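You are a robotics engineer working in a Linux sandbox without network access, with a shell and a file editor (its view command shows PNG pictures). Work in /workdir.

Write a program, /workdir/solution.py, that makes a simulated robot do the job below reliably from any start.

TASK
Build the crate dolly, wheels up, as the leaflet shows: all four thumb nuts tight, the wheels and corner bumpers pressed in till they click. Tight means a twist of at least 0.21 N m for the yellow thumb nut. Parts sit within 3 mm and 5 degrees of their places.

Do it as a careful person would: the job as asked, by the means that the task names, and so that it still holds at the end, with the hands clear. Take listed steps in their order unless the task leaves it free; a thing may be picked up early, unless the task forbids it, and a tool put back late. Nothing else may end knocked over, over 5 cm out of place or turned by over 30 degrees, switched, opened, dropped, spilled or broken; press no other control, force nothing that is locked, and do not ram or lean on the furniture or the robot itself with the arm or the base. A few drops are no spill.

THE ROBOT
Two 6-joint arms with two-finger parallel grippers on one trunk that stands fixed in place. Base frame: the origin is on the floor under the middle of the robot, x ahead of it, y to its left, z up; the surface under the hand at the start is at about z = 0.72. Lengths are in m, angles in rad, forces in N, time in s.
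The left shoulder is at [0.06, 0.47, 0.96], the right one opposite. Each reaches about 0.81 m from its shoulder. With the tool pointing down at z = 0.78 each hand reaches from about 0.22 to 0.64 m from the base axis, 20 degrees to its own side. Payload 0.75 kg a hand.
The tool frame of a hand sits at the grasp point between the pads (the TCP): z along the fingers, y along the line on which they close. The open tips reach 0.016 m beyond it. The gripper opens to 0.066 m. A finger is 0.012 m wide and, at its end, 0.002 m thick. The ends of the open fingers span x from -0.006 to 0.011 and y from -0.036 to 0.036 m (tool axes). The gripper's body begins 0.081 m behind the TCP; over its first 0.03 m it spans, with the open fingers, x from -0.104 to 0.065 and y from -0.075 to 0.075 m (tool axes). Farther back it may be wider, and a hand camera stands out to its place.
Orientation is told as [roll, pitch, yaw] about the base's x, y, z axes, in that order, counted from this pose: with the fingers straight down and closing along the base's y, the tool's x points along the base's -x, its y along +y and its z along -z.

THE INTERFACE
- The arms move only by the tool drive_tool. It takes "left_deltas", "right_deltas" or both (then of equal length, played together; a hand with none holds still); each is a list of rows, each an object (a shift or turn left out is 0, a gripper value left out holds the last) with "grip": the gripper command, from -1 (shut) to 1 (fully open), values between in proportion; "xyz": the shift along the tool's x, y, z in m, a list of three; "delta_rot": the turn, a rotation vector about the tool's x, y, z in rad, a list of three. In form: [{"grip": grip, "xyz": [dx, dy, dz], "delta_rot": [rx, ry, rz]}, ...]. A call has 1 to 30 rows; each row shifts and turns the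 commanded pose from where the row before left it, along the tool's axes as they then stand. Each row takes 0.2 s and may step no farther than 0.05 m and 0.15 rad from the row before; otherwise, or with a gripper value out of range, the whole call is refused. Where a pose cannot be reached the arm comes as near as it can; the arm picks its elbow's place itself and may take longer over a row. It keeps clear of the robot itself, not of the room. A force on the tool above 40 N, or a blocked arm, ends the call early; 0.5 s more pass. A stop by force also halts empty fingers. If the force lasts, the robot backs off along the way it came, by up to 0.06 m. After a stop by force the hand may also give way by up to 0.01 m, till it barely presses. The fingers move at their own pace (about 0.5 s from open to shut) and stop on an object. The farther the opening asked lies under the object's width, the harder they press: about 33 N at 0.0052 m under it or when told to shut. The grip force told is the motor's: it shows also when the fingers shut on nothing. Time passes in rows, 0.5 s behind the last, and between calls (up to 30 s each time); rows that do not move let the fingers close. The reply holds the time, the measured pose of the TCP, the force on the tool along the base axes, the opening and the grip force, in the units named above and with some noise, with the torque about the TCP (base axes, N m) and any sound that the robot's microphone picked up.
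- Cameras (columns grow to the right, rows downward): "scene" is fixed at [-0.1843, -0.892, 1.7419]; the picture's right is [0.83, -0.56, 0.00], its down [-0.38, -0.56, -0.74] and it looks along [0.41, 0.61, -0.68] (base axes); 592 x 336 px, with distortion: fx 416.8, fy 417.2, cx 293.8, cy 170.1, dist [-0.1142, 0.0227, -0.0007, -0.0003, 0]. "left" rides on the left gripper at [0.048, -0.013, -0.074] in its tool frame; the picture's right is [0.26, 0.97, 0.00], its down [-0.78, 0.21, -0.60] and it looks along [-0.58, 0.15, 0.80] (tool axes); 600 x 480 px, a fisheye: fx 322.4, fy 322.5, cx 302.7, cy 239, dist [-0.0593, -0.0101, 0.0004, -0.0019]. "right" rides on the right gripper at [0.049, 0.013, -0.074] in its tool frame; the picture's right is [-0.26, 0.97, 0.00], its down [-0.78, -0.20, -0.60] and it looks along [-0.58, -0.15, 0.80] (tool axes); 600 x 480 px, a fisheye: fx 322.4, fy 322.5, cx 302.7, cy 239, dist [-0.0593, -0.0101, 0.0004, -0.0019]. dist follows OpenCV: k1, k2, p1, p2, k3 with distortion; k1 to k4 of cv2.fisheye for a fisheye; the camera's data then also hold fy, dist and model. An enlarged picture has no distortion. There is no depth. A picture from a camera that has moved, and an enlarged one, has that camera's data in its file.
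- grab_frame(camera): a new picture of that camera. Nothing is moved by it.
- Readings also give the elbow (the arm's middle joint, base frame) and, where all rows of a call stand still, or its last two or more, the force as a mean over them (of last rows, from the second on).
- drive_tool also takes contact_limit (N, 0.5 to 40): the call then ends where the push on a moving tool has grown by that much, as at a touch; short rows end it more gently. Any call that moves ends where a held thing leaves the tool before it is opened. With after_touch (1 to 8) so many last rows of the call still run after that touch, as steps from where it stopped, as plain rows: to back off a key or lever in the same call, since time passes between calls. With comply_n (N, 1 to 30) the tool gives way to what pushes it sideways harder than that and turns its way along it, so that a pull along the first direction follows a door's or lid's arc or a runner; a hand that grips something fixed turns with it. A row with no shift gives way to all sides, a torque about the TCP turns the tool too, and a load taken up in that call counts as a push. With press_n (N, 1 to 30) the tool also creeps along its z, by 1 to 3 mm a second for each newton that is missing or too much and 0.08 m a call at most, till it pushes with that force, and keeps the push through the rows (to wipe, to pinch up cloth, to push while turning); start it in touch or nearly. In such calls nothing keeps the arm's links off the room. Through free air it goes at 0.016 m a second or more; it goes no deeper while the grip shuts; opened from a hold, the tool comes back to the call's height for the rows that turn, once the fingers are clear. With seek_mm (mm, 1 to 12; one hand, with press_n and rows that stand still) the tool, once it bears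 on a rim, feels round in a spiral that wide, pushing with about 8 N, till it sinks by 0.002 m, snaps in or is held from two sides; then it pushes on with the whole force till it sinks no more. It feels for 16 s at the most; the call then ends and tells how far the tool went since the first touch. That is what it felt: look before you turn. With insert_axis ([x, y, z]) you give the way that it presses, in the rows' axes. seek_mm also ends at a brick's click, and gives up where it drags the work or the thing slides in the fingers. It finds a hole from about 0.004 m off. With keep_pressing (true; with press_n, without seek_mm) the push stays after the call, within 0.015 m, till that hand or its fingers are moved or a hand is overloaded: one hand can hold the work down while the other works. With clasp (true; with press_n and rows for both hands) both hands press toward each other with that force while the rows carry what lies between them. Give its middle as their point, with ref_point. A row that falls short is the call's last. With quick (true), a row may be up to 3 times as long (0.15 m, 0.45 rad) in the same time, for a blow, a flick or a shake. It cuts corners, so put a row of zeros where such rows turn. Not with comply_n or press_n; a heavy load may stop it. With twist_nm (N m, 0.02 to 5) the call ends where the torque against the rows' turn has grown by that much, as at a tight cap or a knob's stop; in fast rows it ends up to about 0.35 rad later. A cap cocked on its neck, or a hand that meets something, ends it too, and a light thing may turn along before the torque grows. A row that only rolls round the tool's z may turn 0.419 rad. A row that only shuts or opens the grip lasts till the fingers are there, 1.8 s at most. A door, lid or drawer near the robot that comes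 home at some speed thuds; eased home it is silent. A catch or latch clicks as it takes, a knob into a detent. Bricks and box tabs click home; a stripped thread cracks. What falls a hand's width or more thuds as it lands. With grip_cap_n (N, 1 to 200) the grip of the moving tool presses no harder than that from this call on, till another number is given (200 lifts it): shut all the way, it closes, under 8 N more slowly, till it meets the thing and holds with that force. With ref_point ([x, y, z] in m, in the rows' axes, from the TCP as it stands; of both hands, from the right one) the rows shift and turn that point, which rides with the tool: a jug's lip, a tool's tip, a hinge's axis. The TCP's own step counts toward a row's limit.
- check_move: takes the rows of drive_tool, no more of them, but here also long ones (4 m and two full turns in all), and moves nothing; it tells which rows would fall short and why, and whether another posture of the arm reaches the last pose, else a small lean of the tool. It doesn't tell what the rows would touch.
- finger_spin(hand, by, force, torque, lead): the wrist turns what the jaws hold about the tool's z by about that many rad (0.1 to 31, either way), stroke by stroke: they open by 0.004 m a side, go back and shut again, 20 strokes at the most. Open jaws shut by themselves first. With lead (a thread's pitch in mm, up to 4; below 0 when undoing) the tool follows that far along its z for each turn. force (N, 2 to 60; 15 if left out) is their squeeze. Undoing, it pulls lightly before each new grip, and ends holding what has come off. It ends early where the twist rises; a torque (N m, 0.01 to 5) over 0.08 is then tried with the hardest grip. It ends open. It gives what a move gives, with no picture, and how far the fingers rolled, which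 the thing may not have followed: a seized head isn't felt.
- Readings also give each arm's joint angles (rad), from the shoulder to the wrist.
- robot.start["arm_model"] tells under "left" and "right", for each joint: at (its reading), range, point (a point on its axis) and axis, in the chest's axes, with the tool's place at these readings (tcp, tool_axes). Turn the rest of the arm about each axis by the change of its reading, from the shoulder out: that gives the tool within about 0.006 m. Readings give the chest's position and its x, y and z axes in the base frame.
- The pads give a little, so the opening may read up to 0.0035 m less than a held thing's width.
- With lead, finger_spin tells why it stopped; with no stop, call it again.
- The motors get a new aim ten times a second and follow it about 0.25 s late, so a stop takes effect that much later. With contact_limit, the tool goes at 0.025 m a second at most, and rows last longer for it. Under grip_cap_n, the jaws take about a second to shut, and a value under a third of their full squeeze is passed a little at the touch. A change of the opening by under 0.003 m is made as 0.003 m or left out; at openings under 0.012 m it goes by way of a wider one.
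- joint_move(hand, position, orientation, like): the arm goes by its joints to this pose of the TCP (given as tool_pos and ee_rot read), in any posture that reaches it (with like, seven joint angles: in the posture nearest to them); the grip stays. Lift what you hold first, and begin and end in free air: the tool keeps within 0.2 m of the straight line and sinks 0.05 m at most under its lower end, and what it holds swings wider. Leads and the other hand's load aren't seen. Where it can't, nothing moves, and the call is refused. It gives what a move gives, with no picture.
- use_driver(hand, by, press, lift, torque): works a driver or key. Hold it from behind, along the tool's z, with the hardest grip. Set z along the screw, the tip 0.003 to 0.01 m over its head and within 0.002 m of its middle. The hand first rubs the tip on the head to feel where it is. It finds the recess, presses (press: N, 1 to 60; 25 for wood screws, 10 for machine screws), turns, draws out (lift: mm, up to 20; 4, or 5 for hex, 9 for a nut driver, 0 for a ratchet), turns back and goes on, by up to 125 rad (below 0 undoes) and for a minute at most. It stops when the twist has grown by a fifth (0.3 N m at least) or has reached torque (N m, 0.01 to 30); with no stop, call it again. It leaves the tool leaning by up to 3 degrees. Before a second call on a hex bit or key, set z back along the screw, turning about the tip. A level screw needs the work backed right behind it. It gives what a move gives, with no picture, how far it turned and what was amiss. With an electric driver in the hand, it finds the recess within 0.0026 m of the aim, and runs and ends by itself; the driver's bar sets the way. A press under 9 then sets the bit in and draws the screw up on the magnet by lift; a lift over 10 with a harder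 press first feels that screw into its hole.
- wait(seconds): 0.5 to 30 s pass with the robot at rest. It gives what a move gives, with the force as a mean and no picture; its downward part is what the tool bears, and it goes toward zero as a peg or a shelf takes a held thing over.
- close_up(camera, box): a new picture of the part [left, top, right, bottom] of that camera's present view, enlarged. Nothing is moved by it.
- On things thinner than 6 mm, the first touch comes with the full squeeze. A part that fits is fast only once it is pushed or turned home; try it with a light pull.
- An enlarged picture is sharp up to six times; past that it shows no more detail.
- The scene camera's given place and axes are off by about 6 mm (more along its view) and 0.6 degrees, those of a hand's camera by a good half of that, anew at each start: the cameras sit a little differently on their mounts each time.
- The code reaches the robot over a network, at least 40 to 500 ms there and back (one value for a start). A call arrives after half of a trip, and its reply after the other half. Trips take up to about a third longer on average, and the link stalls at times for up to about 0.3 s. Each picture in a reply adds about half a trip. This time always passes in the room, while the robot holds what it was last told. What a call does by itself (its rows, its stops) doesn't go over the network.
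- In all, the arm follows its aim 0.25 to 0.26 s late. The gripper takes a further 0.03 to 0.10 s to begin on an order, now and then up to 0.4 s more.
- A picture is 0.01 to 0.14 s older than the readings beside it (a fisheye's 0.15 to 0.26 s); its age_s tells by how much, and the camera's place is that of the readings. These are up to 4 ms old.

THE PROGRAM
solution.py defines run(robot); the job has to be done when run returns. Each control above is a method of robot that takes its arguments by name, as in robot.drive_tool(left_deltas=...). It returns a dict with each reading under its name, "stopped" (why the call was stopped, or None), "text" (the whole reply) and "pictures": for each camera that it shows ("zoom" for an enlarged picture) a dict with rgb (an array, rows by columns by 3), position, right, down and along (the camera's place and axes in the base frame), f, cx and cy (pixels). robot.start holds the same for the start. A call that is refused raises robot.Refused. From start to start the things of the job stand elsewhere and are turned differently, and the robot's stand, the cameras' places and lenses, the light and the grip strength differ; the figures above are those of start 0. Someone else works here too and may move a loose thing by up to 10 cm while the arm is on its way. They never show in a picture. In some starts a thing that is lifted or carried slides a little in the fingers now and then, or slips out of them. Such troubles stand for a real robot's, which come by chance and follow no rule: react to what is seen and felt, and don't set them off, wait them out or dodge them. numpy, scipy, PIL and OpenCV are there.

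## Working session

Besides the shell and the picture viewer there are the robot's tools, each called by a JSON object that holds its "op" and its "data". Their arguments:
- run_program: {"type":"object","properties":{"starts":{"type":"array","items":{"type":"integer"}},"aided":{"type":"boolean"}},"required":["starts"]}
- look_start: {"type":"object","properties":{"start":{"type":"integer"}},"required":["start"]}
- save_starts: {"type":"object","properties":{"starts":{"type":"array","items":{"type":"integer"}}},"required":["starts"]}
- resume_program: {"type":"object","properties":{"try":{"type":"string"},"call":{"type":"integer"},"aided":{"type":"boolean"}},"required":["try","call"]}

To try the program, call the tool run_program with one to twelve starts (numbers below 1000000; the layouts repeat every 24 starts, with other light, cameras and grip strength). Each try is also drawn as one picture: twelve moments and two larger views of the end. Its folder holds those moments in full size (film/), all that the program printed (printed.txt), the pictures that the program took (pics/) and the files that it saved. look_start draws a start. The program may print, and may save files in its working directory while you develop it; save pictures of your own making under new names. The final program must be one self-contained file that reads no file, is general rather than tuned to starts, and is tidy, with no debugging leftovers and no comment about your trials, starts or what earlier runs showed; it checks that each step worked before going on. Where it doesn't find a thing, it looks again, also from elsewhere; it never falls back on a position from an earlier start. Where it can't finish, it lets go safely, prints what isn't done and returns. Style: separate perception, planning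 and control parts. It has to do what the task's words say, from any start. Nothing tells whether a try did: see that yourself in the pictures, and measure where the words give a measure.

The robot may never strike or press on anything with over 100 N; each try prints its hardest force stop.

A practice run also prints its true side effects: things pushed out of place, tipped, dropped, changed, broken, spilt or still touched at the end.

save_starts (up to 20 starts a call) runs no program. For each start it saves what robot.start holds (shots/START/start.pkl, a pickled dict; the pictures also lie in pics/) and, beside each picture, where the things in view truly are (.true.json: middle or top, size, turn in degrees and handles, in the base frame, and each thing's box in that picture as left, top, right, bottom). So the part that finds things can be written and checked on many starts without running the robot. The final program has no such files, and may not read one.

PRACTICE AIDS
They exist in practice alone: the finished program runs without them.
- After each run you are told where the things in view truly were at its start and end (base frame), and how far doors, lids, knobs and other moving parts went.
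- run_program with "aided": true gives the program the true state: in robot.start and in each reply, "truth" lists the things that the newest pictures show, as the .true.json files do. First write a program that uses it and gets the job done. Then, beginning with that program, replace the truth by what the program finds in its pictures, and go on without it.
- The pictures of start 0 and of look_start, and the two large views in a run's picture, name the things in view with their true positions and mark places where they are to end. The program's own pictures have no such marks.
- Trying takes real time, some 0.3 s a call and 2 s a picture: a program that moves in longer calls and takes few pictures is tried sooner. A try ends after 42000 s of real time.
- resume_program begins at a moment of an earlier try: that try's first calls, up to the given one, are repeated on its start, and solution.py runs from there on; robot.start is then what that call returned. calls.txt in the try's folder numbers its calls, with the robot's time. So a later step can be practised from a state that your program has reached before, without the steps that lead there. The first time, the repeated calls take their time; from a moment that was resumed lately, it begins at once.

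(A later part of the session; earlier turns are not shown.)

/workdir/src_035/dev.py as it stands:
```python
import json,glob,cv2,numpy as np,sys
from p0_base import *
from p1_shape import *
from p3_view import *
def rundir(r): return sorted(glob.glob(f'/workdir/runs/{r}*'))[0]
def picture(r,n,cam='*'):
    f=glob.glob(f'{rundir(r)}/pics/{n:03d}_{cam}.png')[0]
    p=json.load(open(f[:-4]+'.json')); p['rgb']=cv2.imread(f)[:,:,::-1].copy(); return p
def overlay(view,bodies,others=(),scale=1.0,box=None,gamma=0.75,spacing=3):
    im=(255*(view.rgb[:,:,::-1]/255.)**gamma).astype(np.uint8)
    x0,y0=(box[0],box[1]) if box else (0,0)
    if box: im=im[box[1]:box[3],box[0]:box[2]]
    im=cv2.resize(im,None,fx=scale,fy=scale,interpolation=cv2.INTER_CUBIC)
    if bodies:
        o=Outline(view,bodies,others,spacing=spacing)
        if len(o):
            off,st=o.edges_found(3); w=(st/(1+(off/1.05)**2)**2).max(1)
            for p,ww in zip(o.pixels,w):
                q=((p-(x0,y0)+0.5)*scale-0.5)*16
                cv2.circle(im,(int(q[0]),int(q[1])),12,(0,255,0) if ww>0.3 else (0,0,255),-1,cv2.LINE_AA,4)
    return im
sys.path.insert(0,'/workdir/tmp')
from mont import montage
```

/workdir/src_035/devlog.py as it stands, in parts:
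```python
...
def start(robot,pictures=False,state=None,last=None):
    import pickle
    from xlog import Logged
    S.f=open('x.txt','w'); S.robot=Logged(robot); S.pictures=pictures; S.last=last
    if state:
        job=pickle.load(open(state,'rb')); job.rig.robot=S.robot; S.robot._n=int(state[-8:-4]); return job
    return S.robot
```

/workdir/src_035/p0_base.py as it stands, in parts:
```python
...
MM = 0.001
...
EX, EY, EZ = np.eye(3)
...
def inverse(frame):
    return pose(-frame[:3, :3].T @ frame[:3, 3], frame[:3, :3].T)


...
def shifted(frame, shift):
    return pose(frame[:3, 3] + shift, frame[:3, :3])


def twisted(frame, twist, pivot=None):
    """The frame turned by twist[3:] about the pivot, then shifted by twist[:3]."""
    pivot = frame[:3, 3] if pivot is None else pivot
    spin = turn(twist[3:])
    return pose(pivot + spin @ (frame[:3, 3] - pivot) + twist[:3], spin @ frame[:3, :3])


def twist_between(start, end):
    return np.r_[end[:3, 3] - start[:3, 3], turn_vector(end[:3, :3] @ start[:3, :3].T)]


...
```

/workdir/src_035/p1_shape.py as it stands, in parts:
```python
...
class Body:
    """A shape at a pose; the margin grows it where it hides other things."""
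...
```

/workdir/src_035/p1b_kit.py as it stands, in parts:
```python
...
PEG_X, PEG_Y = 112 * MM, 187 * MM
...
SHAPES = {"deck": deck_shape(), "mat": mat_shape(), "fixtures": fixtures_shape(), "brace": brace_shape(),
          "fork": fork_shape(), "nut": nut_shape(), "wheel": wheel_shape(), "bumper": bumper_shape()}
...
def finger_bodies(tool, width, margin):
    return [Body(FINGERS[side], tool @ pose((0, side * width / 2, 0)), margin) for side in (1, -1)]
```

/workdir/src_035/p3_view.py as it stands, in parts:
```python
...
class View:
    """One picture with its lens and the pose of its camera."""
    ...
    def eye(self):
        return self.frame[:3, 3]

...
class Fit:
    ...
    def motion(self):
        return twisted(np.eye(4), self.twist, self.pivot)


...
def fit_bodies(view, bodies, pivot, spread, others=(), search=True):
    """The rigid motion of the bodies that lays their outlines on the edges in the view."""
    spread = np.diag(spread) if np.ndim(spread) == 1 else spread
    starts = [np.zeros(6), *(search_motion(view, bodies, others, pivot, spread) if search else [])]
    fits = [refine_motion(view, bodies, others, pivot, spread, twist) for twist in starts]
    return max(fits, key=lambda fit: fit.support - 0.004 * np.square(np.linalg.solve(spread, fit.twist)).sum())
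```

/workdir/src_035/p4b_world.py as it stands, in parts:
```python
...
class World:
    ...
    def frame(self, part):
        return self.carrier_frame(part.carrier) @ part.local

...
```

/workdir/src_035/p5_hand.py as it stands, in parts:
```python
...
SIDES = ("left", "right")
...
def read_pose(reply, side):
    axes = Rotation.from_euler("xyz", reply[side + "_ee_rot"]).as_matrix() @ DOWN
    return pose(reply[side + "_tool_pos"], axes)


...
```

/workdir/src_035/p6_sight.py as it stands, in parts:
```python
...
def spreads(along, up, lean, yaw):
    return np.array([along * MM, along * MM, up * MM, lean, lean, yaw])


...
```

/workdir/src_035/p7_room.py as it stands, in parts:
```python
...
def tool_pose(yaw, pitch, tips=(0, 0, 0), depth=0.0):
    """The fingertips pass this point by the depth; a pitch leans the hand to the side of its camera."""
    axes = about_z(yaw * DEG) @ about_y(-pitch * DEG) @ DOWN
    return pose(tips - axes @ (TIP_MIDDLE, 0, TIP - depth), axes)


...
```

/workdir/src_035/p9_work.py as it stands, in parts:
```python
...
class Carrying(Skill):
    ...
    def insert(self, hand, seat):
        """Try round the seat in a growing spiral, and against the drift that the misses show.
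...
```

```bash
cd /workdir/tmp; sed -n 150,170p ../src/p1b_kit.py; cat > t_cal.py <<'E'
"""t_cal.py RUN : the mount fit on the survey pictures of each start"""
import sys,glob,json,cv2,numpy as np
sys.path.insert(0,'/workdir/src')
from p6_sight import *
np.set_printoptions(precision=1,suppress=True,linewidth=200)
def load(f):
    j=json.load(open(f[:-4]+'.json'));j['rgb']=cv2.imread(f)[:,:,::-1].copy();return j
import pickle
st=pickle.load(open(sorted(glob.glob('/workdir/shots/*/start.pkl'))[0],'rb'))
MOUNT={s:inverse(read_pose(st,s))@View(st['pictures'][s]).frame for s in SIDES}
def num(f): return int(f.split('/')[-1].split('_')[0])
def cal(f,side,width=0.0659,sp=spreads(3,3,.004,.004)):
    v=View(load(f));v.frame=MOUNT[side]
    return v,fit_bodies(v,finger_bodies(np.eye(4),width,-0.3*MM),MOUNT[side][:3,3],sp)
if __name__=='__main__':
  for run in sorted(glob.glob(f'/workdir/runs/{sys.argv[1]}*')):
    for side in SIDES:
        for f in sorted(glob.glob(f'{run}/pics/*_{side}.png'),key=num)[int(sys.argv[2]):int(sys.argv[3])]:
            v,fit=cal(f,side)
            print(run[-3:],side[0],num(f),'%.2f'%fit.support,fit.count,fit.twist*1000,v.focal,v.centre)
E
python3 t_cal.py 035_start144 0 9; python3 t_cal.py 035 1 2; grep -h calibrate ../runs/034*/x.txt | head -24
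```

```text
    """The beam between the shoulders, in the base frame."""
    shape = Shape(step=0.1)
    shape.box((0, -0.6, TRUNK_TOP - 0.04), (TRUNK_FRONT, 0.6, TRUNK_TOP))
    return shape


def finger_shape(side):
    """In the tool's axes, with the jaws shut."""
    def section(back, front, inner, outer, z):
        ring = millimetres([(back, inner, z), (front, inner, z), (front, outer, z), (back, outer, z)])
        return ring if side > 0 else (ring * (1, -1, 1))[::-1]

    shape = Shape()
    knuckle = section(-18, 20.2, 4.8, 23.3, -35)
    shape.loft([knuckle, section(0.2, 10, -0.1, 1.8, 15.7)], ())
    shape.edges = shape.edges[shape.edges[:, 2] > -34.9 * MM]
    shape.solids.append(Solid([knuckle, section(-29, 24, 7, 34, -64)]))
    shape.solids.append(Solid([section(15, 22, 4.5, 27, -38), section(15, 29, 6, 34, -48),
                               section(15, 29, 7, 34, -64)]))
    return shape

144 l 0 0.91 177 [-6.9 -1.7  3.9  1.1 -2.8 -0.8] [322.4 322.5] [302.7 239. ]
144 l 28 0.88 179 [-6.8 -1.9  4.  -0.3 -4.1 -2.2] [322.4 322.5] [302.7 239. ]
144 l 30 0.90 176 [-6.9 -1.8  4.1  0.7 -3.5 -2.3] [322.4 322.5] [302.7 239. ]
144 l 33 0.88 177 [-6.9 -1.7  4.   1.  -3.  -0.7] [322.4 322.5] [302.7 239. ]
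144 l 35 0.85 179 [-6.9 -1.6  4.   2.2 -2.4 -0.5] [322.4 322.5] [302.7 239. ]
144 l 38 0.91 177 [-6.9 -1.8  4.   0.4 -2.9 -1.3] [322.4 322.5] [302.7 239. ]
144 l 40 0.88 179 [-6.8 -1.7  4.   0.7 -3.6 -0.7] [322.4 322.5] [302.7 239. ]
144 l 43 0.91 176 [-6.9 -1.8  3.9  0.7 -2.7 -2.1] [322.4 322.5] [302.7 239. ]
144 l 45 0.92 180 [-6.9 -1.8  4.   1.1 -3.3 -1.7] [322.4 322.5] [302.7 239. ]
144 r 0 0.87 190 [-2.3  1.3  1.2  1.   3.1 -1.6] [322.4 322.5] [302.7 239. ]
144 r 6 0.89 189 [-2.3  1.4  1.2  1.5  3.  -1. ] [322.4 322.5] [302.7 239. ]
144 r 9 0.90 189 [-2.3  1.2  1.3 -0.6  2.4 -1.8] [322.4 322.5] [302.7 239. ]
144 r 11 0.85 189 [-2.2  1.2  1.2  0.2  1.7 -2.6] [322.4 322.5] [302.7 239. ]
144 r 14 0.90 185 [-2.3  1.3  1.1  0.   2.6 -2. ] [322.4 322.5] [302.7 239. ]
144 r 16 0.81 190 [-2.3  1.2  1.2 -0.2  2.2 -2. ] [322.4 322.5] [302.7 239. ]
144 r 19 0.83 190 [-2.4  1.5  1.3  2.4  3.1 -0.7] [322.4 322.5] [302.7 239. ]
144 r 21 0.87 185 [-2.3  1.5  1.4 -0.3  1.   0.9] [322.4 322.5] [302.7 239. ]
144 r 24 0.88 185 [-2.3  1.3  1.6 -0.8  0.8 -1. ] [322.4 322.5] [302.7 239. ]
142 l 28 0.90 191 [ 1.   2.1 -2.9  1.4  0.9  2.6] [322.4 322.5] [302.7 239. ]
142 r 6 0.93 192 [ 0.4 -2.1 -4.8  1.4  2.4 -0.4] [322.4 322.5] [302.7 239. ]
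143 l 28 0.94 192 [ 1.3 -1.2 -2.5 -1.8 -3.   0.4] [322.4 322.5] [302.7 239. ]
143 r 6 0.87 175 [-5.1 -1.8  2.7  1.1 -3.3 -5.4] [322.4 322.5] [302.7 239. ]
144 l 28 0.88 179 [-6.8 -1.9  4.  -0.3 -4.1 -2.2] [322.4 322.5] [302.7 239. ]
144 r 6 0.89 189 [-2.3  1.4  1.2  1.5  3.  -1. ] [322.4 322.5] [302.7 239. ]
145 l 28 0.88 174 [-2.   2.5  8.6 -1.7 -1.5  3.5] [322.4 322.5] [302.7 239. ]
145 r 6 0.93 191 [ 3.6  1.8 -1.8  3.9  0.5 -7.1] [322.4 322.5] [302.7 239. ]
146 l 28 0.86 198 [ 1.7 -1.6 -6.9  2.6 -1.   1.1] [322.4 322.5] [302.7 239. ]
146 r 6 0.90 195 [ 1.6  0.7 -2.2  1.6  1.4  0.4] [322.4 322.5] [302.7 239. ]
147 l 28 0.89 177 [-2.9 -1.2  4.9 -0.4 -0.5  4.6] [322.4 322.5] [302.7 239. ]
147 r 6 0.93 189 [ 1.6 -0.2 -1.5  1.   0.  -4.2] [322.4 322.5] [302.7 239. ]
148 l 30 0.87 197 [ 6.9 -0.5 -5.5 -1.   1.7 -0.4] [322.4 322.5] [302.7 239. ]
148 r 6 0.94 198 [ 1.8  1.5 -4.2 -1.   3.9  1.2] [322.4 322.5] [302.7 239. ]
149 l 28 0.89 191 [ 2.5 -1.6 -1.5  0.3 -4.8  1.9] [322.4 322.5] [302.7 239. ]
149 r 6 0.80 187 [-1.5 -1.3  0.2  0.3  0.8  0.8] [322.4 322.5] [302.7 239. ]
150 l 28 0.92 183 [-0.1  1.5  3.3  4.5  0.3 -1.5] [322.4 322.5] [302.7 239. ]
150 r 6 0.88 193 [ 0.9 -1.6 -3.9  3.7 -0.4  1.5] [322.4 322.5] [302.7 239. ]
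151 l 28 0.92 201 [ 1.  -0.9 -5.9 -5.  -2.4  4.1] [322.4 322.5] [302.7 239. ]
151 r 6 0.94 192 [ 1.6  0.4 -2.6  1.8  1.7  0.6] [322.4 322.5] [302.7 239. ]
152 l 28 0.90 183 [-0.2  2.3  3.2 -2.8 -0.6  2.6] [322.4 322.5] [302.7 239. ]
152 r 6 0.94 182 [-2.2  1.8 -0.8  0.1 -0.9 -4.1] [322.4 322.5] [302.7 239. ]
153 l 28 0.90 183 [ 0.8 -2.3  4.1 -0.5  3.6 -0.3] [322.4 322.5] [302.7 239. ]
153 r 6 0.91 189 [ 0.7  1.  -3.2  5.8 -1.2 -5.2] [322.4 322.5] [302.7 239. ]
5 calibrate right 0.91 [-2.2  0.4 -2.8  3.1  0.7 -4.4]
22 calibrate left 0.83 [-2.2  0.5 -2.8  0.7  3.6  4.1]
5 calibrate right 0.92 [ 4.1  6.1 -3.6  3.   4.2 -3.5]
22 calibrate left 0.91 [-0.9  0.5  2.4  1.5 -8.9  2.5]
5 calibrate right 0.93 [-0.3  2.4  0.9  0.4 -2.7 -1.5]
22 calibrate left 0.95 [ 2.5 -1.3 -0.2  0.3  3.9  3.3]
5 calibrate right 0.88 [-2.5 -2.4  4.7  4.2  0.7 -3.5]
22 calibrate left 0.87 [ 2.6 -2.1 -6.8  1.  -0.7  0.1]
5 calibrate right 0.89 [-0.6  2.   0.6  1.1  1.1  2.3]
22 calibrate left 0.92 [-4.   0.5  2.7  2.8 -0.5 -0.5]
5 calibrate right 0.94 [ 2.5  3.1 -2.   0.4  1.8 -0.9]
22 calibrate left 0.94 [ 0.4 -1.5 -3.2  0.5 -5.   1. ]
5 calibrate right 0.93 [ 4.2  1.4 -6.7 -3.  -0.4 -1.7]
22 calibrate left 0.86 [-3.4 -2.5  1.8 -2.8 -0.2  6.6]
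5 calibrate right 0.89 [-4.6 -2.8  5.8  3.9 -1.  -2.6]
22 calibrate left 0.90 [-5.3 -2.   4.4  1.1  0.1  0.5]
5 calibrate right 0.91 [-2.2  1.   3.2 -3.4 -7.1 -1. ]
22 calibrate left 0.89 [-6.5 -1.7  6.3 -1.2 -1.4 -0.5]
5 calibrate right 0.89 [-4.  -1.6 -2.  -1.4 -1.1  2.1]
22 calibrate left 0.88 [ 0.7 -1.3 -2.5  0.7 -0.4  2.8]
5 calibrate right 0.92 [1.4 1.9 0.7 0.5 3.8 3.5]
22 calibrate left 0.89 [-1.7  0.6 -2.3 -2.4  1.7 -2.6]
5 calibrate right 0.93 [-3.2  0.2  0.8 -1.7 -2.1  3.9]
22 calibrate left 0.92 [ 1.   0.2 -0.1  3.8  2.3  5.9]
```

```bash
cd /workdir/tmp; grep -n "^TIP\|^PEG\|^DECK\|^SLAB" ../src/p1b_kit.py ../src/p2_kin.py ../src/p7_room.py ../src/p0_base.py; grep -n "def tool_pose" -A8 ../src/*.py | head -12; cat > t_peg.py <<'E'
from t_cal import *
from p8_plan import *
from dev import overlay
ims=[]
for spec in sys.argv[1:]:
    r,n=spec.split(':');run=f'/workdir/runs/035_start{r}'
    side='left'
    f0=sorted(glob.glob(f'{run}/pics/*_{side}.png'),key=num)[1]
    mount=inverse(cal(f0,side)[1].motion)@MOUNT[side]
    v=View(load(f'{run}/pics/{int(n):03d}_left.png'))
    rd=v.frame@inverse(MOUNT[side])
    goal=tool_pose(0,8 if rd[0,2]>0 else -8,(-PEG_X,PEG_Y,2*MM))
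    tool=shifted(goal,(16 if rd[2,3]<.79 else 45)*MM*EZ)
    v.frame=tool@mount; v.blockers=finger_bodies(tool,.0305,2.5*MM)
    deck=np.eye(4)
    for k in range(2):
        fit=fit_bodies(v,[Body(SHAPES['deck'],deck)],tool[:3,3],spreads(4,4,.03,.03));deck=fit.motion@deck
    t=inverse(deck)@tool
    print(spec,'%.2f'%fit.support,fit.count,'tool-goal',twist_between(goal,t)*1000,'read z %.1f'%(rd[2,3]*1000))
    ims.append(cv2.resize(overlay(v,[Body(SHAPES['deck'],deck)]),(780,624),interpolation=cv2.INTER_AREA))
cv2.imwrite('a.png',np.hstack(ims[:2]))
E
python3 t_peg.py 144:614 153:354 144:315 144:624 144:612 144:313 144:949 148:281 145:304
```

```text
../src/p1b_kit.py:13:PEG_X, PEG_Y = 112 * MM, 187 * MM
../src/p1b_kit.py:14:DECK_HALF = np.array([125, 200]) * MM
../src/p1b_kit.py:20:TIP = 15.7 * MM
../src/p1b_kit.py:21:TIP_MIDDLE = 5 * MM
../src/p1b_kit.py:178:DECK_HOME = pose((40 * MM, 0, DECK_THICKNESS))
../src/p7_room.py:105:def tool_pose(yaw, pitch, tips=(0, 0, 0), depth=0.0):
../src/p7_room.py-106-    """The fingertips pass this point by the depth; a pitch leans the hand to the side of its camera."""
../src/p7_room.py-107-    axes = about_z(yaw * DEG) @ about_y(-pitch * DEG) @ DOWN
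../src/p7_room.py-108-    return pose(tips - axes @ (TIP_MIDDLE, 0, TIP - depth), axes)
../src/p7_room.py-109-
../src/p7_room.py-110-
../src/p7_room.py-111-class Grip:
../src/p7_room.py-112-    """A way to hold a part: the tool's pose in the part's frame, and the width between the pads."""
../src/p7_room.py-113-
144:614 0.69 264 tool-goal [ 2.5  3.1 10.4  4.4  4.7 -0.6] read z 769.2
153:354 0.74 279 tool-goal [ 0.  -2.  18.3  4.7  3.   1. ] read z 775.7
144:315 0.68 255 tool-goal [ 1.5  2.1 11.2  6.4  7.5 -2.8] read z 769.8
144:624 0.71 256 tool-goal [ 3.   2.3 11.8  9.9  8.4 -3.7] read z 770.8
144:612 0.67 271 tool-goal [ 2.8  1.9 39.3  1.   5.  -4.2] read z 798.4
144:313 0.68 254 tool-goal [ 1.9  2.9 38.4 16.6 11.  -3.8] read z 798.4
144:949 0.57 270 tool-goal [ 1.2  3.2 10.5 14.7  4.9  4.9] read z 767.8
148:281 0.65 282 tool-goal [-0.  -0.2 18.   6.   1.8 -0.2] read z 775.6
145:304 0.72 242 tool-goal [-0.5  0.2 18.1 10.8  2.5  2.1] read z 775.3
```

View /workdir/tmp/a.png

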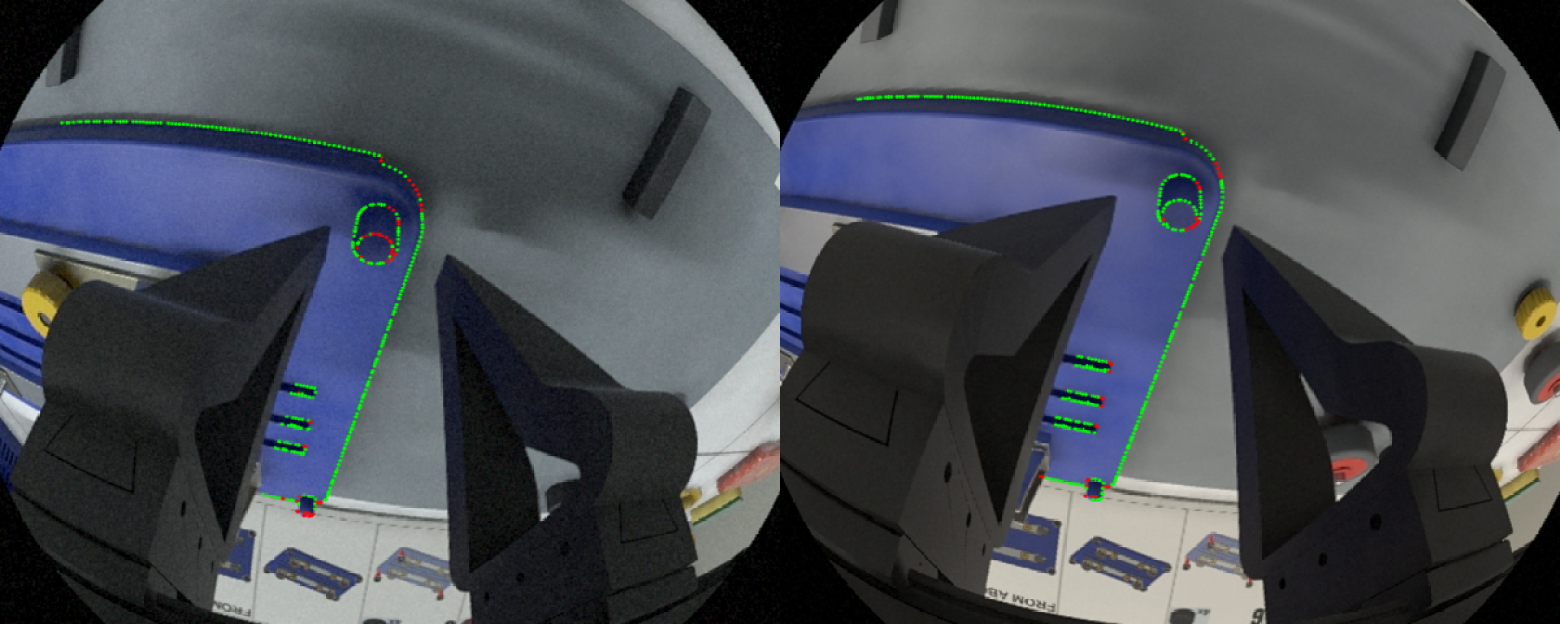

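```bash
cd /workdir/tmp; cat > t_cal2.py <<'E'
from t_cal import *
for w in np.arange(0.0655,0.06635,0.0001):
    v,fit=cal('/workdir/runs/035_start144/pics/028_left.png','left',w)
    print('%.4f %.2f'%(w,fit.support),fit.count,fit.twist*1000)
E
python3 t_cal2.py; ls ../shots | wc -l
```

```text
0.0655 0.77 183 [-6.  -1.   4.   0.9 -5.3 10.4]
0.0656 0.87 186 [-6.6 -2.   3.5 -0.4 -4.2 -2.3]
0.0657 0.87 182 [-6.7 -2.   3.6 -0.4 -4.1 -2.2]
0.0658 0.87 182 [-6.7 -1.9  3.8 -0.2 -4.  -2. ]
0.0659 0.88 179 [-6.8 -1.9  4.  -0.3 -4.1 -2.2]
0.0660 0.88 178 [-6.9 -1.9  4.1 -0.3 -4.2 -2.3]
0.0661 0.88 175 [-7.  -1.9  4.3 -0.3 -4.2 -2.3]
0.0662 0.88 175 [-7.  -1.9  4.5 -0.3 -4.1 -2.2]
0.0663 0.88 173 [-7.1 -1.9  4.6 -0.3 -4.1 -2.2]
144
```

{"op": "save_starts", "data": {"starts": [144]}}

```text
shots/144: start.pkl, pics/000_scene.true.json, pics/000_right.true.json, pics/000_left.true.json
```

```bash
cd /workdir/tmp; cat > t_cal2.py <<'E'
from t_cal import *
import t_cal
st=pickle.load(open('/workdir/shots/144/start.pkl','rb'))
M={s:inverse(read_pose(st,s))@View(st['pictures'][s]).frame for s in SIDES}
print(st['left_width'],st['left_ee_rot'],twist_between(MOUNT['left'],M['left'])*1000)
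MOUNT.update(M)
for w in np.arange(0.0655,0.06635,0.0001):
    v,fit=cal('/workdir/runs/035_start144/pics/028_left.png','left',w)
    print('%.4f %.2f'%(w,fit.support),fit.count,fit.twist*1000)
r=np.random.default_rng(1)
for k in range(60):
    MOUNT['left']=twisted(M['left'],r.standard_normal(6)*spreads(.1,.1,.0005,.0005))
    v,fit=cal('/workdir/runs/035_start144/pics/028_left.png','left',.0659)
    if fit.support<.84: print(k,'%.2f'%fit.support,fit.count,fit.twist*1000)
E
python3 t_cal2.py
```

```text
0.0661 [0.013, 0.01, -0.006] [-0.8  0.3 -0.3  0.7  0.8 -0.8]
0.0655 0.78 183 [-6.7 -0.7  3.7  1.5 -4.8  9.7]
0.0656 0.78 181 [-6.8 -0.7  3.9  1.2 -4.8  9.6]
0.0657 0.75 186 [-4.3 -4.  -2.9  0.4 -5.4 -2.1]
0.0658 0.78 179 [-7.  -0.7  4.3  1.  -4.5  9.3]
0.0659 0.88 179 [-7.6 -1.6  3.7  0.2 -3.6 -3. ]
0.0660 0.75 194 [-4.5 -4.  -2.4  0.6 -5.7 -2.2]
0.0661 0.75 195 [-4.6 -4.  -2.3  0.6 -5.5 -2.2]
0.0662 0.79 174 [-7.3 -0.6  5.   0.9 -4.6  9.4]
0.0663 0.89 174 [-7.9 -1.5  4.4  0.3 -3.6 -3. ]
0 0.78 176 [-7.  -0.5  4.5  0.5 -4.3  9.6]
2 0.78 176 [-7.2 -0.7  4.4  1.1 -4.5  9.2]
3 0.78 177 [-7.2 -0.7  4.5  0.8 -4.2  9.8]
4 0.78 177 [-7.4 -0.8  4.4  0.8 -4.5  9.5]
5 0.75 188 [-4.2 -4.2 -2.6  0.7 -5.6 -2.5]
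7 0.78 178 [-7.1 -0.7  4.4  1.  -4.4  9.3]
8 0.78 177 [-7.  -0.5  4.5  0.8 -4.3  9.3]
12 0.78 176 [-7.2 -0.6  4.5  1.4 -4.6  8.7]
13 0.79 178 [-7.1 -0.7  4.5  1.2 -5.   9.1]
15 0.79 177 [-7.  -0.6  4.4  1.2 -4.2  8.6]
20 0.78 175 [-6.9 -0.8  4.2  1.3 -3.8  8.9]
21 0.78 178 [-7.2 -0.6  4.4  0.7 -4.7  9.6]
23 0.78 177 [-7.1 -0.8  4.4  1.3 -4.5  9.2]
26 0.79 177 [-7.2 -0.6  4.2  1.  -4.2  9.3]
28 0.78 177 [-7.2 -0.7  4.4  1.  -4.5  9.4]
30 0.78 177 [-7.  -0.7  4.4  1.8 -4.2  8.6]
31 0.78 178 [-7.2 -0.7  4.3  0.8 -4.7  9.8]
32 0.79 177 [-7.  -0.9  4.5  0.5 -4.2  9.7]
34 0.78 179 [-7.2 -0.7  4.3  1.5 -4.7  9.1]
35 0.78 177 [-7.  -0.7  4.4  1.  -4.6  9. ]
36 0.74 187 [-4.5 -4.  -2.6  0.4 -5.4 -1.9]
38 0.78 176 [-7.2 -0.7  4.5  1.3 -4.6  8.6]
39 0.78 177 [-7.1 -0.6  4.3  1.3 -4.8  8.8]
41 0.78 177 [-7.3 -0.6  4.4  1.  -4.6  9.3]
45 0.77 177 [-7.2 -0.7  4.2  1.9 -4.6  8.7]
46 0.78 176 [-7.  -0.7  4.3  1.2 -4.2  9.1]
49 0.79 177 [-7.1 -0.6  4.4  1.2 -4.   9.2]
50 0.79 177 [-7.2 -0.6  4.4  0.8 -4.5  9.3]
51 0.78 178 [-7.  -0.7  4.5  1.  -4.6  9.7]
52 0.74 188 [-4.5 -4.1 -2.7  0.7 -5.5 -2.1]
55 0.79 177 [-7.  -0.6  4.5  0.6 -4.3  9.5]
56 0.74 190 [-4.4 -3.9 -2.8  0.6 -5.5 -2. ]
58 0.78 177 [-7.1 -0.5  4.4  0.4 -4.3  9.7]
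59 0.79 177 [-7.  -0.6  4.5  0.7 -4.3  9.3]
```

```bash
cd /workdir/tmp; cat > t_cal3.py <<'E'
from t_cal import *
import itertools,time
CUBE=np.array([(0,0,0),*itertools.product((-1,1),repeat=3)])*(4,2,4)*MM
def multi(v,given,width):
    fingers=finger_bodies(np.eye(4),width,-0.3*MM)
    out=[]
    for s in CUBE:
        v.frame=shifted(given,s)
        fit=fit_bodies(v,fingers,v.eye,spreads(3,3,.004,.004))
        out.append((fit.support,twist_between(given,inverse(fit.motion)@v.frame)*1000))
    return out
if __name__=='__main__':
 if sys.argv[1]=='runs':
  for run in sorted(glob.glob(f'/workdir/runs/035*')):
    for side in SIDES:
        res=[];t=time.time()
        for f in sorted(glob.glob(f'{run}/pics/*_{side}.png'),key=num)[:8]:
            o=multi(View(load(f)),MOUNT[side],.0659);b=max(o,key=lambda x:x[0])
            res.append((b[0],b[1],sum(np.linalg.norm(x[1][:3]-b[1][:3])<.6 for x in o),np.linalg.norm(o[0][1][:3]-b[1][:3])))
        T=np.array([r[1] for r in res]);m=np.median(T,0)
        print(run[-3:],side[0],m,'dev',np.abs(T-m).max(0),'sup %.2f'%min(r[0] for r in res),[r[2] for r in res],'single %.1f'%max(r[3] for r in res),'%.1fs'%((time.time()-t)/8),flush=True)
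 else:
  W=[]
  for p in sorted(glob.glob('/workdir/shots/*/start.pkl')):
    st=pickle.load(open(p,'rb'))
    for side in SIDES:
        v=View(st['pictures'][side]);g=inverse(read_pose(st,side))@v.frame;W.append(st[side+'_width'])
        o=multi(v,g,.0659);b=max(o,key=lambda x:x[0])
        n=sum(np.linalg.norm(x[1][:3]-b[1][:3])<.6 for x in o);d=np.linalg.norm(o[0][1][:3]-b[1][:3])
        if d>.6 or n<4 or b[0]<.7: print(p.split('/')[-2],side[0],'%.2f'%b[0],b[1],n,'single %.2f'%o[0][0],o[0][1],flush=True)
  print(len(W),np.mean(W)*1000,np.std(W)*1000)
E
(python3 t_cal3.py runs > c_runs.txt &) ; timeout 560 python3 t_cal3.py shots; cat c_runs.txt | sed 's/np.int64//g'
```

```text
290 65.98482758620692 0.06026497179297684
142 l [-1.  -2.1  2.9 -1.5 -0.5 -2.6] dev [0.  0.1 0.1 1.  1.3 0.9] sup 0.86 [(9), (9), (9), (9), (9), (9), (9), (9)] single 0.1 0.3s
142 r [-0.5  2.2  4.8 -0.4 -2.1  0.7] dev [0.1 0.1 0.2 1.  1.  1.3] sup 0.86 [(9), (9), (9), (9), (9), (9), (9), (9)] single 0.0 0.3s
143 l [-1.3  1.2  2.5  1.6  2.9 -0.2] dev [0.  0.1 0.1 1.  1.  0.8] sup 0.88 [(9), (9), (9), (9), (9), (9), (9), (9)] single 0.0 0.3s
143 r [ 5.1  1.8 -2.7 -0.9  3.5  5.4] dev [0.2 0.3 0.3 2.6 1.3 1.7] sup 0.78 [(9), (9), (9), (8), (9), (9), (9), (9)] single 0.1 0.4s
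144 l [ 6.9  1.8 -4.  -0.8  3.2  1.1] dev [0.1 0.2 0.1 1.7 0.7 1.4] sup 0.85 [(9), (6), (9), (9), (9), (9), (9), (9)] single 0.1 0.4s
144 r [ 2.3 -1.3 -1.2 -0.1 -2.5  1.9] dev [0.1 0.2 0.2 2.  1.3 2.8] sup 0.81 [(9), (9), (9), (9), (9), (9), (9), (9)] single 0.0 0.3s
145 l [ 2.  -2.5 -8.6  1.5  1.3 -3.6] dev [0.1 0.2 0.1 1.7 1.  0.9] sup 0.82 [(7), (5), (5), (5), (7), (6), (5), (6)] single 0.1 0.3s
145 r [-3.6 -1.8  1.8 -3.6 -0.4  7.2] dev [0.  0.1 0.1 0.7 0.9 0.8] sup 0.91 [(9), (9), (9), (9), (9), (9), (9), (9)] single 0.1 0.3s
146 l [-1.7  1.4  7.  -4.3  1.2 -2.2] dev [0.1 0.1 0.2 1.4 2.2 1.3] sup 0.85 [(9), (9), (9), (9), (9), (9), (9), (9)] single 0.0 0.3s
146 r [-1.6 -0.7  2.3 -1.4 -1.2 -0.2] dev [0.1 0.1 0.1 1.4 1.1 0.8] sup 0.89 [(9), (9), (9), (9), (9), (9), (9), (9)] single 0.0 0.3s
147 l [ 2.9  1.2 -4.9  0.   0.5 -4.9] dev [0.  0.1 0.1 0.6 0.6 0.7] sup 0.86 [(9), (9), (9), (8), (9), (9), (9), (9)] single 0.0 0.4s
147 r [-1.7  0.2  1.5 -0.5  1.   4.3] dev [0.1 0.2 0.1 1.3 1.4 1.3] sup 0.88 [(9), (9), (9), (9), (9), (9), (9), (9)] single 0.0 0.3s
148 l [-6.9  0.4  5.5 -0.3 -2.2  0.2] dev [0.1 0.1 0.1 1.1 0.6 0.8] sup 0.84 [(9), (9), (9), (9), (9), (9), (9), (9)] single 0.0 0.4s
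148 r [-1.8 -1.6  4.2  1.1 -3.6 -1.2] dev [0.1 0.1 0.1 1.1 0.6 0.9] sup 0.88 [(9), (9), (9), (9), (9), (9), (9), (9)] single 0.0 0.3s
149 l [-2.4  1.6  1.5 -1.2  4.6 -2.1] dev [0.1 0.1 0.1 1.5 1.5 1.1] sup 0.78 [(9), (9), (9), (9), (9), (9), (9), (9)] single 0.0 0.3s
149 r [ 1.4  1.2 -0.2 -0.5  1.4 -1.2] dev [0.2 0.2 0.4 1.1 2.  2.2] sup 0.81 [(9), (8), (9), (9), (9), (9), (9), (9)] single 0.1 0.3s
150 l [ 0.1 -1.6 -3.3 -5.1 -0.1  1.4] dev [0.1 0.1 0.2 0.5 1.6 0.9] sup 0.86 [(9), (9), (8), (9), (9), (9), (9), (9)] single 0.1 0.3s
150 r [-1.   1.6  4.  -3.6  1.  -1.5] dev [0.1 0.2 0.2 1.2 1.  1.4] sup 0.88 [(9), (9), (9), (9), (9), (9), (9), (9)] single 0.0 0.3s
151 l [-1.   0.8  5.9  4.1  2.9 -4.3] dev [0.1 0.2 0.1 2.1 0.8 1.7] sup 0.85 [(9), (9), (9), (9), (9), (9), (9), (9)] single 0.0 0.4s
151 r [-1.7 -0.4  2.7 -1.3 -1.1 -0.5] dev [0.1 0.1 0.1 1.4 0.8 1.1] sup 0.89 [(9), (9), (9), (9), (9), (9), (9), (9)] single 0.0 0.3s
152 l [ 0.1 -2.3 -3.3  3.   2.1 -2.8] dev [0.1 0.1 0.1 0.8 1.5 0.8] sup 0.86 [(9), (9), (9), (9), (9), (9), (9), (9)] single 0.0 0.3s
152 r [ 2.3 -1.8  0.9  0.5  0.2  3.9] dev [0.1 0.2 0.1 1.5 1.4 0.9] sup 0.86 [(9), (9), (9), (9), (9), (9), (9), (9)] single 0.0 0.3s
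153 l [-0.8  2.4 -4.1  0.6 -2.2  0.9] dev [0.1 0.1 0.1 1.1 1.4 0.8] sup 0.86 [(9), (9), (9), (9), (9), (9), (9), (9)] single 0.0 0.3s
153 r [-0.7 -1.   3.3 -5.9  1.7  4.9] dev [0.1 0.2 0.1 2.3 1.1 1.8] sup 0.84 [(9), (9), (9), (9), (9), (9), (9), (9)] single 0.1 0.3s
```

```bash
cd /workdir; grep -n "calibrated" -r src/*.py tmp/t_fake.py tmp/t_plan.py; grep -n "^CORNERS" src/*.py; grep -n "def twisted" -A10 src/p0_base.py; grep -n "def twist_between" -A4 src/p0_base.py; cat tmp/ed.py
```

```text
src/p6_sight.py:126:        self.calibrated = set()
src/p6_sight.py:155:            self.calibrated.add(hand.side)
src/p6_sight.py:179:        if hand.side not in self.calibrated and not hand.load:
src/p1b_kit.py:25:CORNERS = [(sx, sy) for sx in (1, -1) for sy in (1, -1)]
62:def twisted(frame, twist, pivot=None):
63-    """The frame turned by twist[3:] about the pivot, then shifted by twist[:3]."""
64-    pivot = frame[:3, 3] if pivot is None else pivot
65-    spin = turn(twist[3:])
66-    return pose(pivot + spin @ (frame[:3, 3] - pivot) + twist[:3], spin @ frame[:3, :3])
67-
68-
69-def twist_between(start, end):
70-    return np.r_[end[:3, 3] - start[:3, 3], turn_vector(end[:3, :3] @ start[:3, :3].T)]
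71-
72-
69:def twist_between(start, end):
70-    return np.r_[end[:3, 3] - start[:3, 3], turn_vector(end[:3, :3] @ start[:3, :3].T)]
71-
72-
73-def blend(start, end, share):
def sub(path, old, new):
    path='/workdir/src/'+path
    s=open(path).read()
    assert s.count(old)==1, (path, old, s.count(old))
    open(path,'w').write(s.replace(old,new))
def between(path, a, b, new):
    path='/workdir/src/'+path
    s=open(path).read()
    assert s.count(a)==1, (path, a, s.count(a))
    i=s.index(a); j=s.index(b,i+1) if b else len(s)
    open(path,'w').write(s[:i]+new+s[j:])
```

```bash
cd /workdir; sed -n 228,472p src/p6_sight.py
```

```text
        return frame

    def right_way_up(self, view, kind, frame, support, others):
        """The pose that was fitted, or that of the part turned over if the view shows it so."""
        if support < self.PLAIN or not is_overturned(view, kind, frame):
            return frame
        note("  OVERTURNED", kind, frame[:3, 3] * 1000, frame[2, 2])  #D
        frame = self.levelled(kind, frame @ pose((0, 0, FACES[kind][0][0]), DOWN))
        return self.rated(view, kind, frame, others, spreads(4, 2, 0.03, 0.03))[1]

    def refit_level(self, view, part, within):
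        frame = self.world.frame(part)
        frame = self.levelled(part.kind, frame) if part.carrier == "mat" else frame
        return self.refit(view, part, spreads(within, 0.4 * within + 0.5, 0.01, 0.015 * within), frame)

    def refit_brace(self, view, part, within):
        """Its long edges fit even if it has slid along them or leans a little, so its holes are looked for too."""
        frame, support = self.refit_level(view, part, within)
        slide = slide_to_holes(view, frame)
        if abs(slide) < 5 * MM and not part.tumbled:
            return frame, support
        spread = np.kron(np.eye(2), frame[:3, :3]) * (2 * MM, 4 * MM, 2 * MM, 0.02, 0.08, 0.02)
        return self.refit(view, part, spread, frame @ pose(slide * EY))

    def locate(self, view, part, within):
        """Refit a loose part that the hand is to take; False if it is not there.

        A brace has to show plainly, as the deck's ribs fit much of its outline too.
        """
        frame, least = self.world.frame(part), self.PLAIN if part.kind == "brace" else self.FAINT
        if part.kind == "brace":
            frame, support = self.refit_brace(view, part, within)
        elif self.on_level_ground(part.kind, frame):
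            frame, support = self.refit_level(view, part, within)
        else:
            frame, support = self.refit(view, part, spreads(within, 0.5 * within + 0.5, 0.03 * within, 0.015 * within))
        if part.tumbled:
            frame = self.right_way_up(view, part.kind, frame, support, self.world.bodies(without=(part,)))
        if support > least:
            self.world.put(part, frame)
        return support > least

    def locate_load(self, view, within):
        """Refit the part in the hand, which can only have slid or swung between the pads; False if it does not show.

        A nut's size tells its distance too poorly to correct that by a little.
        """
        part, tool = view.hand.load, view.hand.tool
        part.jaws = view.hand.width

        def fitted(within, swing=0.0, fixed_depth=False):
            frame = twisted(self.world.frame(part), np.r_[0, 0, 0, swing * tool[:3, 1]], carry(tool, PADS))
            middle, spread = carry(frame, MIDDLES[part.kind]), np.zeros((6, 6))
            ray = unit(middle - view.eye)
            spread[:3, :3] = tool[:3, :3] * np.array([within, 0.6, within]) * MM
            spread[3:, 3:] = tool[:3, :3] * np.array([0.015, 0.025 * within, 0.012])
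            spread[:3, 3:] = np.cross(spread[3:, 3:].T, middle - tool[:3, 3]).T
            spread[:3] -= 0.87 * fixed_depth * np.outer(ray, ray @ spread[:3])
            frame, support = self.refit(view, part, spread, frame)
            return support - 0.08 * (swing != 0), frame

        support, frame = fitted(within, fixed_depth=part.kind == "nut" and within < 3)
        if support < self.PLAIN:
            swings = SWINGS.get(part.kind, 0.25 * np.arange(1, 6))
            support, frame = best_of([(support + 0.02, frame), fitted(3 * within),
                                      *(fitted(3, swing) for swing in (*swings, *-swings))])
        if support > self.FAINT:
            self.world.put(part, frame, view.hand.side)
        return support > self.FAINT

    def share_seen(self, view, kind, frame, others):
        """How much of a part at this pose nothing hides."""
        return view.sees(carry(frame, SHAPES[kind].outline(carry(inverse(frame), view.eye))[0][::5]), others).mean()

    def from_above(self, view, kind, others=()):
        """A grid over the table, the cells that are seen, and how far each stands out in this kind's colour."""
        looks, cell = LOOKS[kind], 4 * MM
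        middle = np.clip(view.eye[:2], TABLE_LOW, TABLE_HIGH)
        grid = table_grid(cell, np.maximum(TABLE_LOW - 0.04, middle - 0.36), np.minimum(TABLE_HIGH, middle + 0.36))
        grid[..., 2] = self.world.ground(grid) + looks.height
        seen = view.sees(grid.reshape(-1, 3), others).reshape(grid.shape[:2]).astype(np.float32)
        colour = view.sample(view.colour(looks.colour), view.project(grid))
        inner, outer = (cv2.GaussianBlur(colour * seen, (0, 0), size) / (cv2.GaussianBlur(seen, (0, 0), size) + 1e-3)
                        for size in (0.5 * looks.size / cell, 1.8 * looks.size / cell))
        return grid, seen, (inner - outer) * seen

    def patches(self, view, kind):
        """Places on the table that stand out in the colour of this kind of part."""
        grid, _, contrast = self.from_above(view, kind)
        peaks = (contrast > LOOKS[kind].least) & (contrast >= cv2.dilate(contrast, np.ones((9, 9), np.uint8)))
        peaks &= self.in_scatter(grid)
        return grid[peaks][np.argsort(-contrast[peaks])]

    def in_scatter(self, points):
        """Whether a part may have got to these points; further out stand the table's other things."""
        x, y, _ = np.moveaxis(carry(inverse(self.world.mat), points), -1, 0)
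        return (x < SCATTER[0]) & (np.abs(y) < SCATTER[1]) & (points[..., 0] > TABLE_LOW[0])

    def bars(self, view):
        """The poses of bars of a brace's size that are light, or that hide the blue of the deck."""
        grid, seen, contrast = self.from_above(view, "brace", self.world.bodies(5 * MM, without=("deck",)))
        hides_deck = (0.6 - view.sample(view.colour("blue"), view.project(grid))) * seen * self.world.over_deck(grid)
        for votes, count in ((np.clip(contrast, -0.5, 0.5), 3), (hides_deck, 1)):
            for _ in range(count):
                bars = sorted(rectangles(votes, grid, BRACE_HALF, 0.012, range(0, 180, 3)), key=lambda bar: -bar[0])
                yield from (shifted(frame, -4 * MM * EZ) for _, frame in bars[:2])
                votes = votes * (np.abs(carry(inverse(bars[0][1]), grid)[..., 0]) > BRACE_HALF[0])

    def find_brace(self, view):
        """The score and the pose of the bar that is most like a brace; only its holes make that sure."""
        def fitted(frame):
            spread = np.kron(np.eye(2), frame[:3, :3]) * (6 * MM, 20 * MM, 6 * MM, 0.05, 0.2, 0.03)
            return self.rated(view, "brace", frame, self.world.bodies(), spread)

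        fits = [fitted(frame) for frame in self.bars(view)]
        slides = [(frame, slide_to_holes(view, frame)) for _, frame in fits]
        fits += [fitted(frame @ pose(slide * EY)) for frame, slide in slides if abs(slide) > 5 * MM]
        return best_of((score * (0.3, 0.7, 1, 1, 1)[(dark_holes(view, frame) > 0.08).sum()], frame)
                       for score, frame in fits)

    def rated(self, view, kind, frame, others, spread, search=True):
        """The score and the pose of the best fit near this pose."""
        fit = fit_bodies(view, [Body(SHAPES[kind], frame)], carry(frame, MIDDLES[kind]), spread, others, search)
        return fit.support * min(1, 1.3 * self.share_seen(view, kind, fit.motion @ frame, others)), fit.motion @ frame

    def best_pose(self, view, kind, ground, rests, others):
        """The best fit of a part that lies near this point in one of these ways."""
        shifts, guesses = LOOKS[kind].shifts, []
        for rest in rests:
            frame = shifted(rest, ground)
            outline = Outline(view, [Body(SHAPES[kind], frame)], spacing=5.0)
            if len(outline) > 10:
                outline.thin_out(70, np.random.default_rng(0))
                moves = view.project(outline.points[:, None] + shifts) - outline.pixels[:, None]
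                scores = outline.scores(moves.astype(np.float32), 4)
                guesses.append((scores.max(), shifted(frame, shifts[scores.argmax()])))
        frames = [frame for _, frame in sorted(guesses, key=lambda guess: -guess[0])[:3]]
        tight, wide = spreads(3.2, 1.5, 0.03, 0.1), spreads(3.2, 4, 0.12, 0.1)
        return best_of(self.rated(view, kind, frame, others, tight if self.on_level_ground(kind, frame) else wide,
                                  search=False) for frame in frames)

    def identify(self, view, kind, point, without, thorough):
        """The score and the pose of a part of this kind near the point: on the ground, or on top of something."""
        looks, world = LOOKS[kind], self.world
        others = [body for body in world.bodies(without=without) if distance(body.frame[:2, 3], point[:2]) < 0.3]
        at_edge = world.over_mat(point, 0.03) and not world.over_mat(point, -0.03)
        ways = [(looks.level, 0.0), (looks.leaning, 0.03), (looks.fallen, 0.07)][:3 if thorough else 1 + at_edge]
        best = (0.0, None)
        for lift in (0, 10, 26)[:3 if thorough and world.over_deck(point) else 1]:
            ground = point + (view.eye - point) * lift * MM / (view.eye - point)[2] - looks.height * EZ
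            for rests, handicap in ways:
                if best[0] < looks.shown + 0.25 and (handicap == 0 or best[0] > 0.1):
                    score, frame = self.best_pose(view, kind, ground, rests, others)
                    best = best_of([best, (score - handicap - 0.002 * lift, frame)])
        score, frame = best
        return score, self.right_way_up(view, kind, frame, score, others) if kind in world.dropped else frame

    def recheck(self, view, part):
        """Refit a loose part that should be in plain view, and forget it if it is not there."""
        frame = self.world.frame(part)
        if distance(frame[:3, 3], view.eye) > 0.8 * self.RANGE or not (view.shows_deck or view.shows_mat):
            return
        share = self.share_seen(view, part.kind, frame, self.world.bodies(without=(part,)))
        if share > 0.75:
            frame, support = self.refit(view, part, spreads(4, 1.5, 0.02, 0.04))
            if support < self.GONE:
                note("FORGET", part.kind, frame[:3, 3] * 1000)  #D
                self.world.forget(part)
            elif support * share > 0.85 * part.score:
                self.world.put(part, frame)
                part.score = max(part.score, support * share)

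    def admit(self, kind, score, frame):
        """Add a part that was found, unless a surer one is in that place, or the hand has twice found none there."""
        def clashes(other):
            return (world.is_at(other, kind, frame) or world.body(other).distance(carry(frame, CORES[kind])).min() < 0
                    or Body(part.shape, frame).distance(carry(world.frame(other), CORES[other.kind])).min() < 0)

        world = self.world
        part = next((old for old in world.absent if old not in world.parts and world.is_at(old, kind, frame)),
                    Part(kind, "mat", frame))
        if part.absences >= 2:
            return
        part.score = score
        world.put(part, frame)
        part.tumbled = kind in world.dropped
        seats = [seat for seat in world.seats
                 if part.carrier == "deck" and seat.kind == kind and not seat.part and seat.holds(part.local)]
        rivals = [other for other in (world.loose() if seats else world.parts) if not other.held and clashes(other)]
        if any(other.seat or other.score - LOOKS[other.kind].shown > score - LOOKS[kind].shown for other in rivals):
            return
        world.parts = [other for other in world.parts if other not in rivals] + [part]
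        note("ADMIT", kind, score, frame[:3, 3] * 1000, "tilt %.0f" % (angle_between(frame[:3, 2], EZ) / DEG), [seat.name for seat in seats])  #D
        for seat in seats:
            world.seat(part, seat, max(0, seat.misfit(part.local)[1]) * (kind == "nut"))

    def scan_seats(self, view, kind):
        """Admit the parts that sit unknown on their seats."""
        for seat in self.world.seats:
            frame = self.world.deck @ seat.local
            if seat.kind == kind and not seat.part and distance(frame[:3, 3], view.eye) < 0.8 * self.RANGE:
                score, frame = best_of(self.rated(view, kind, shifted(frame, rise * EZ), self.world.bodies(),
                                                  spreads(1, 2, 0.015, 0.015)) for rise in {0.0, UNFASTENED[kind]})
                if score > LOOKS[kind].shown:
                    self.admit(kind, score, frame)

    def sightings(self, view, kind, focus):
        """The places, the scores and the poses of what may be loose parts of this kind that are not surely known."""
        world = self.world
        if kind == "brace":
            score, frame = self.find_brace(view)
            yield frame[:3, 3], score, frame
            return
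        for point in self.patches(view, kind):
            unsure = [part for part in world.loose() if part.score < LOOKS[part.kind].shown + 0.12]
            known = [world.body(part, 5 * MM if focus is None or part.kind == kind else -1 * MM)
                     for part in world.parts if part not in unsure]
            if kind == "bumper":
                known.append(Body(SHAPES["fixtures"], world.mat, 8 * MM))
            if distance(point, view.eye) < self.RANGE and view.sees(point[None], known)[0]:
                thorough = focus is not None and (kind != "fork" or distance(point[:2], focus[:2]) < self.FOCUS)
                yield (point, *self.identify(view, kind, point, unsure, thorough))

    def is_on_table(self, kind, frame):
        lowest = carry(inverse(self.world.mat) @ frame, PART_POINTS[kind])[:, 2].min()
        return self.in_scatter(frame[:3, 3] - 0.01 * EX) and lowest > -MAT_THICKNESS - 7 * MM

    def scan(self, view, kinds=KINDS[1:], focus=None):
        """Bring the list of parts up to date with a view; gives the places that are worth a closer look.

        With a focus, the point that is looked at, the parts may lie in any way and on their seats.
        """
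        doubtful = []
        for part in self.world.loose():
            self.recheck(view, part)
        for kind in filter(self.world.wants, kinds):
            if focus is not None:
                self.scan_seats(view, kind)
            for point, score, frame in self.sightings(view, kind, focus):
                if score > LOOKS[kind].shown and self.world.wants(kind) and self.is_on_table(kind, frame):
                    self.admit(kind, score, frame)
                elif score >= HINTED.get(kind, -1):
                    doubtful.append(point)
        return doubtful
```

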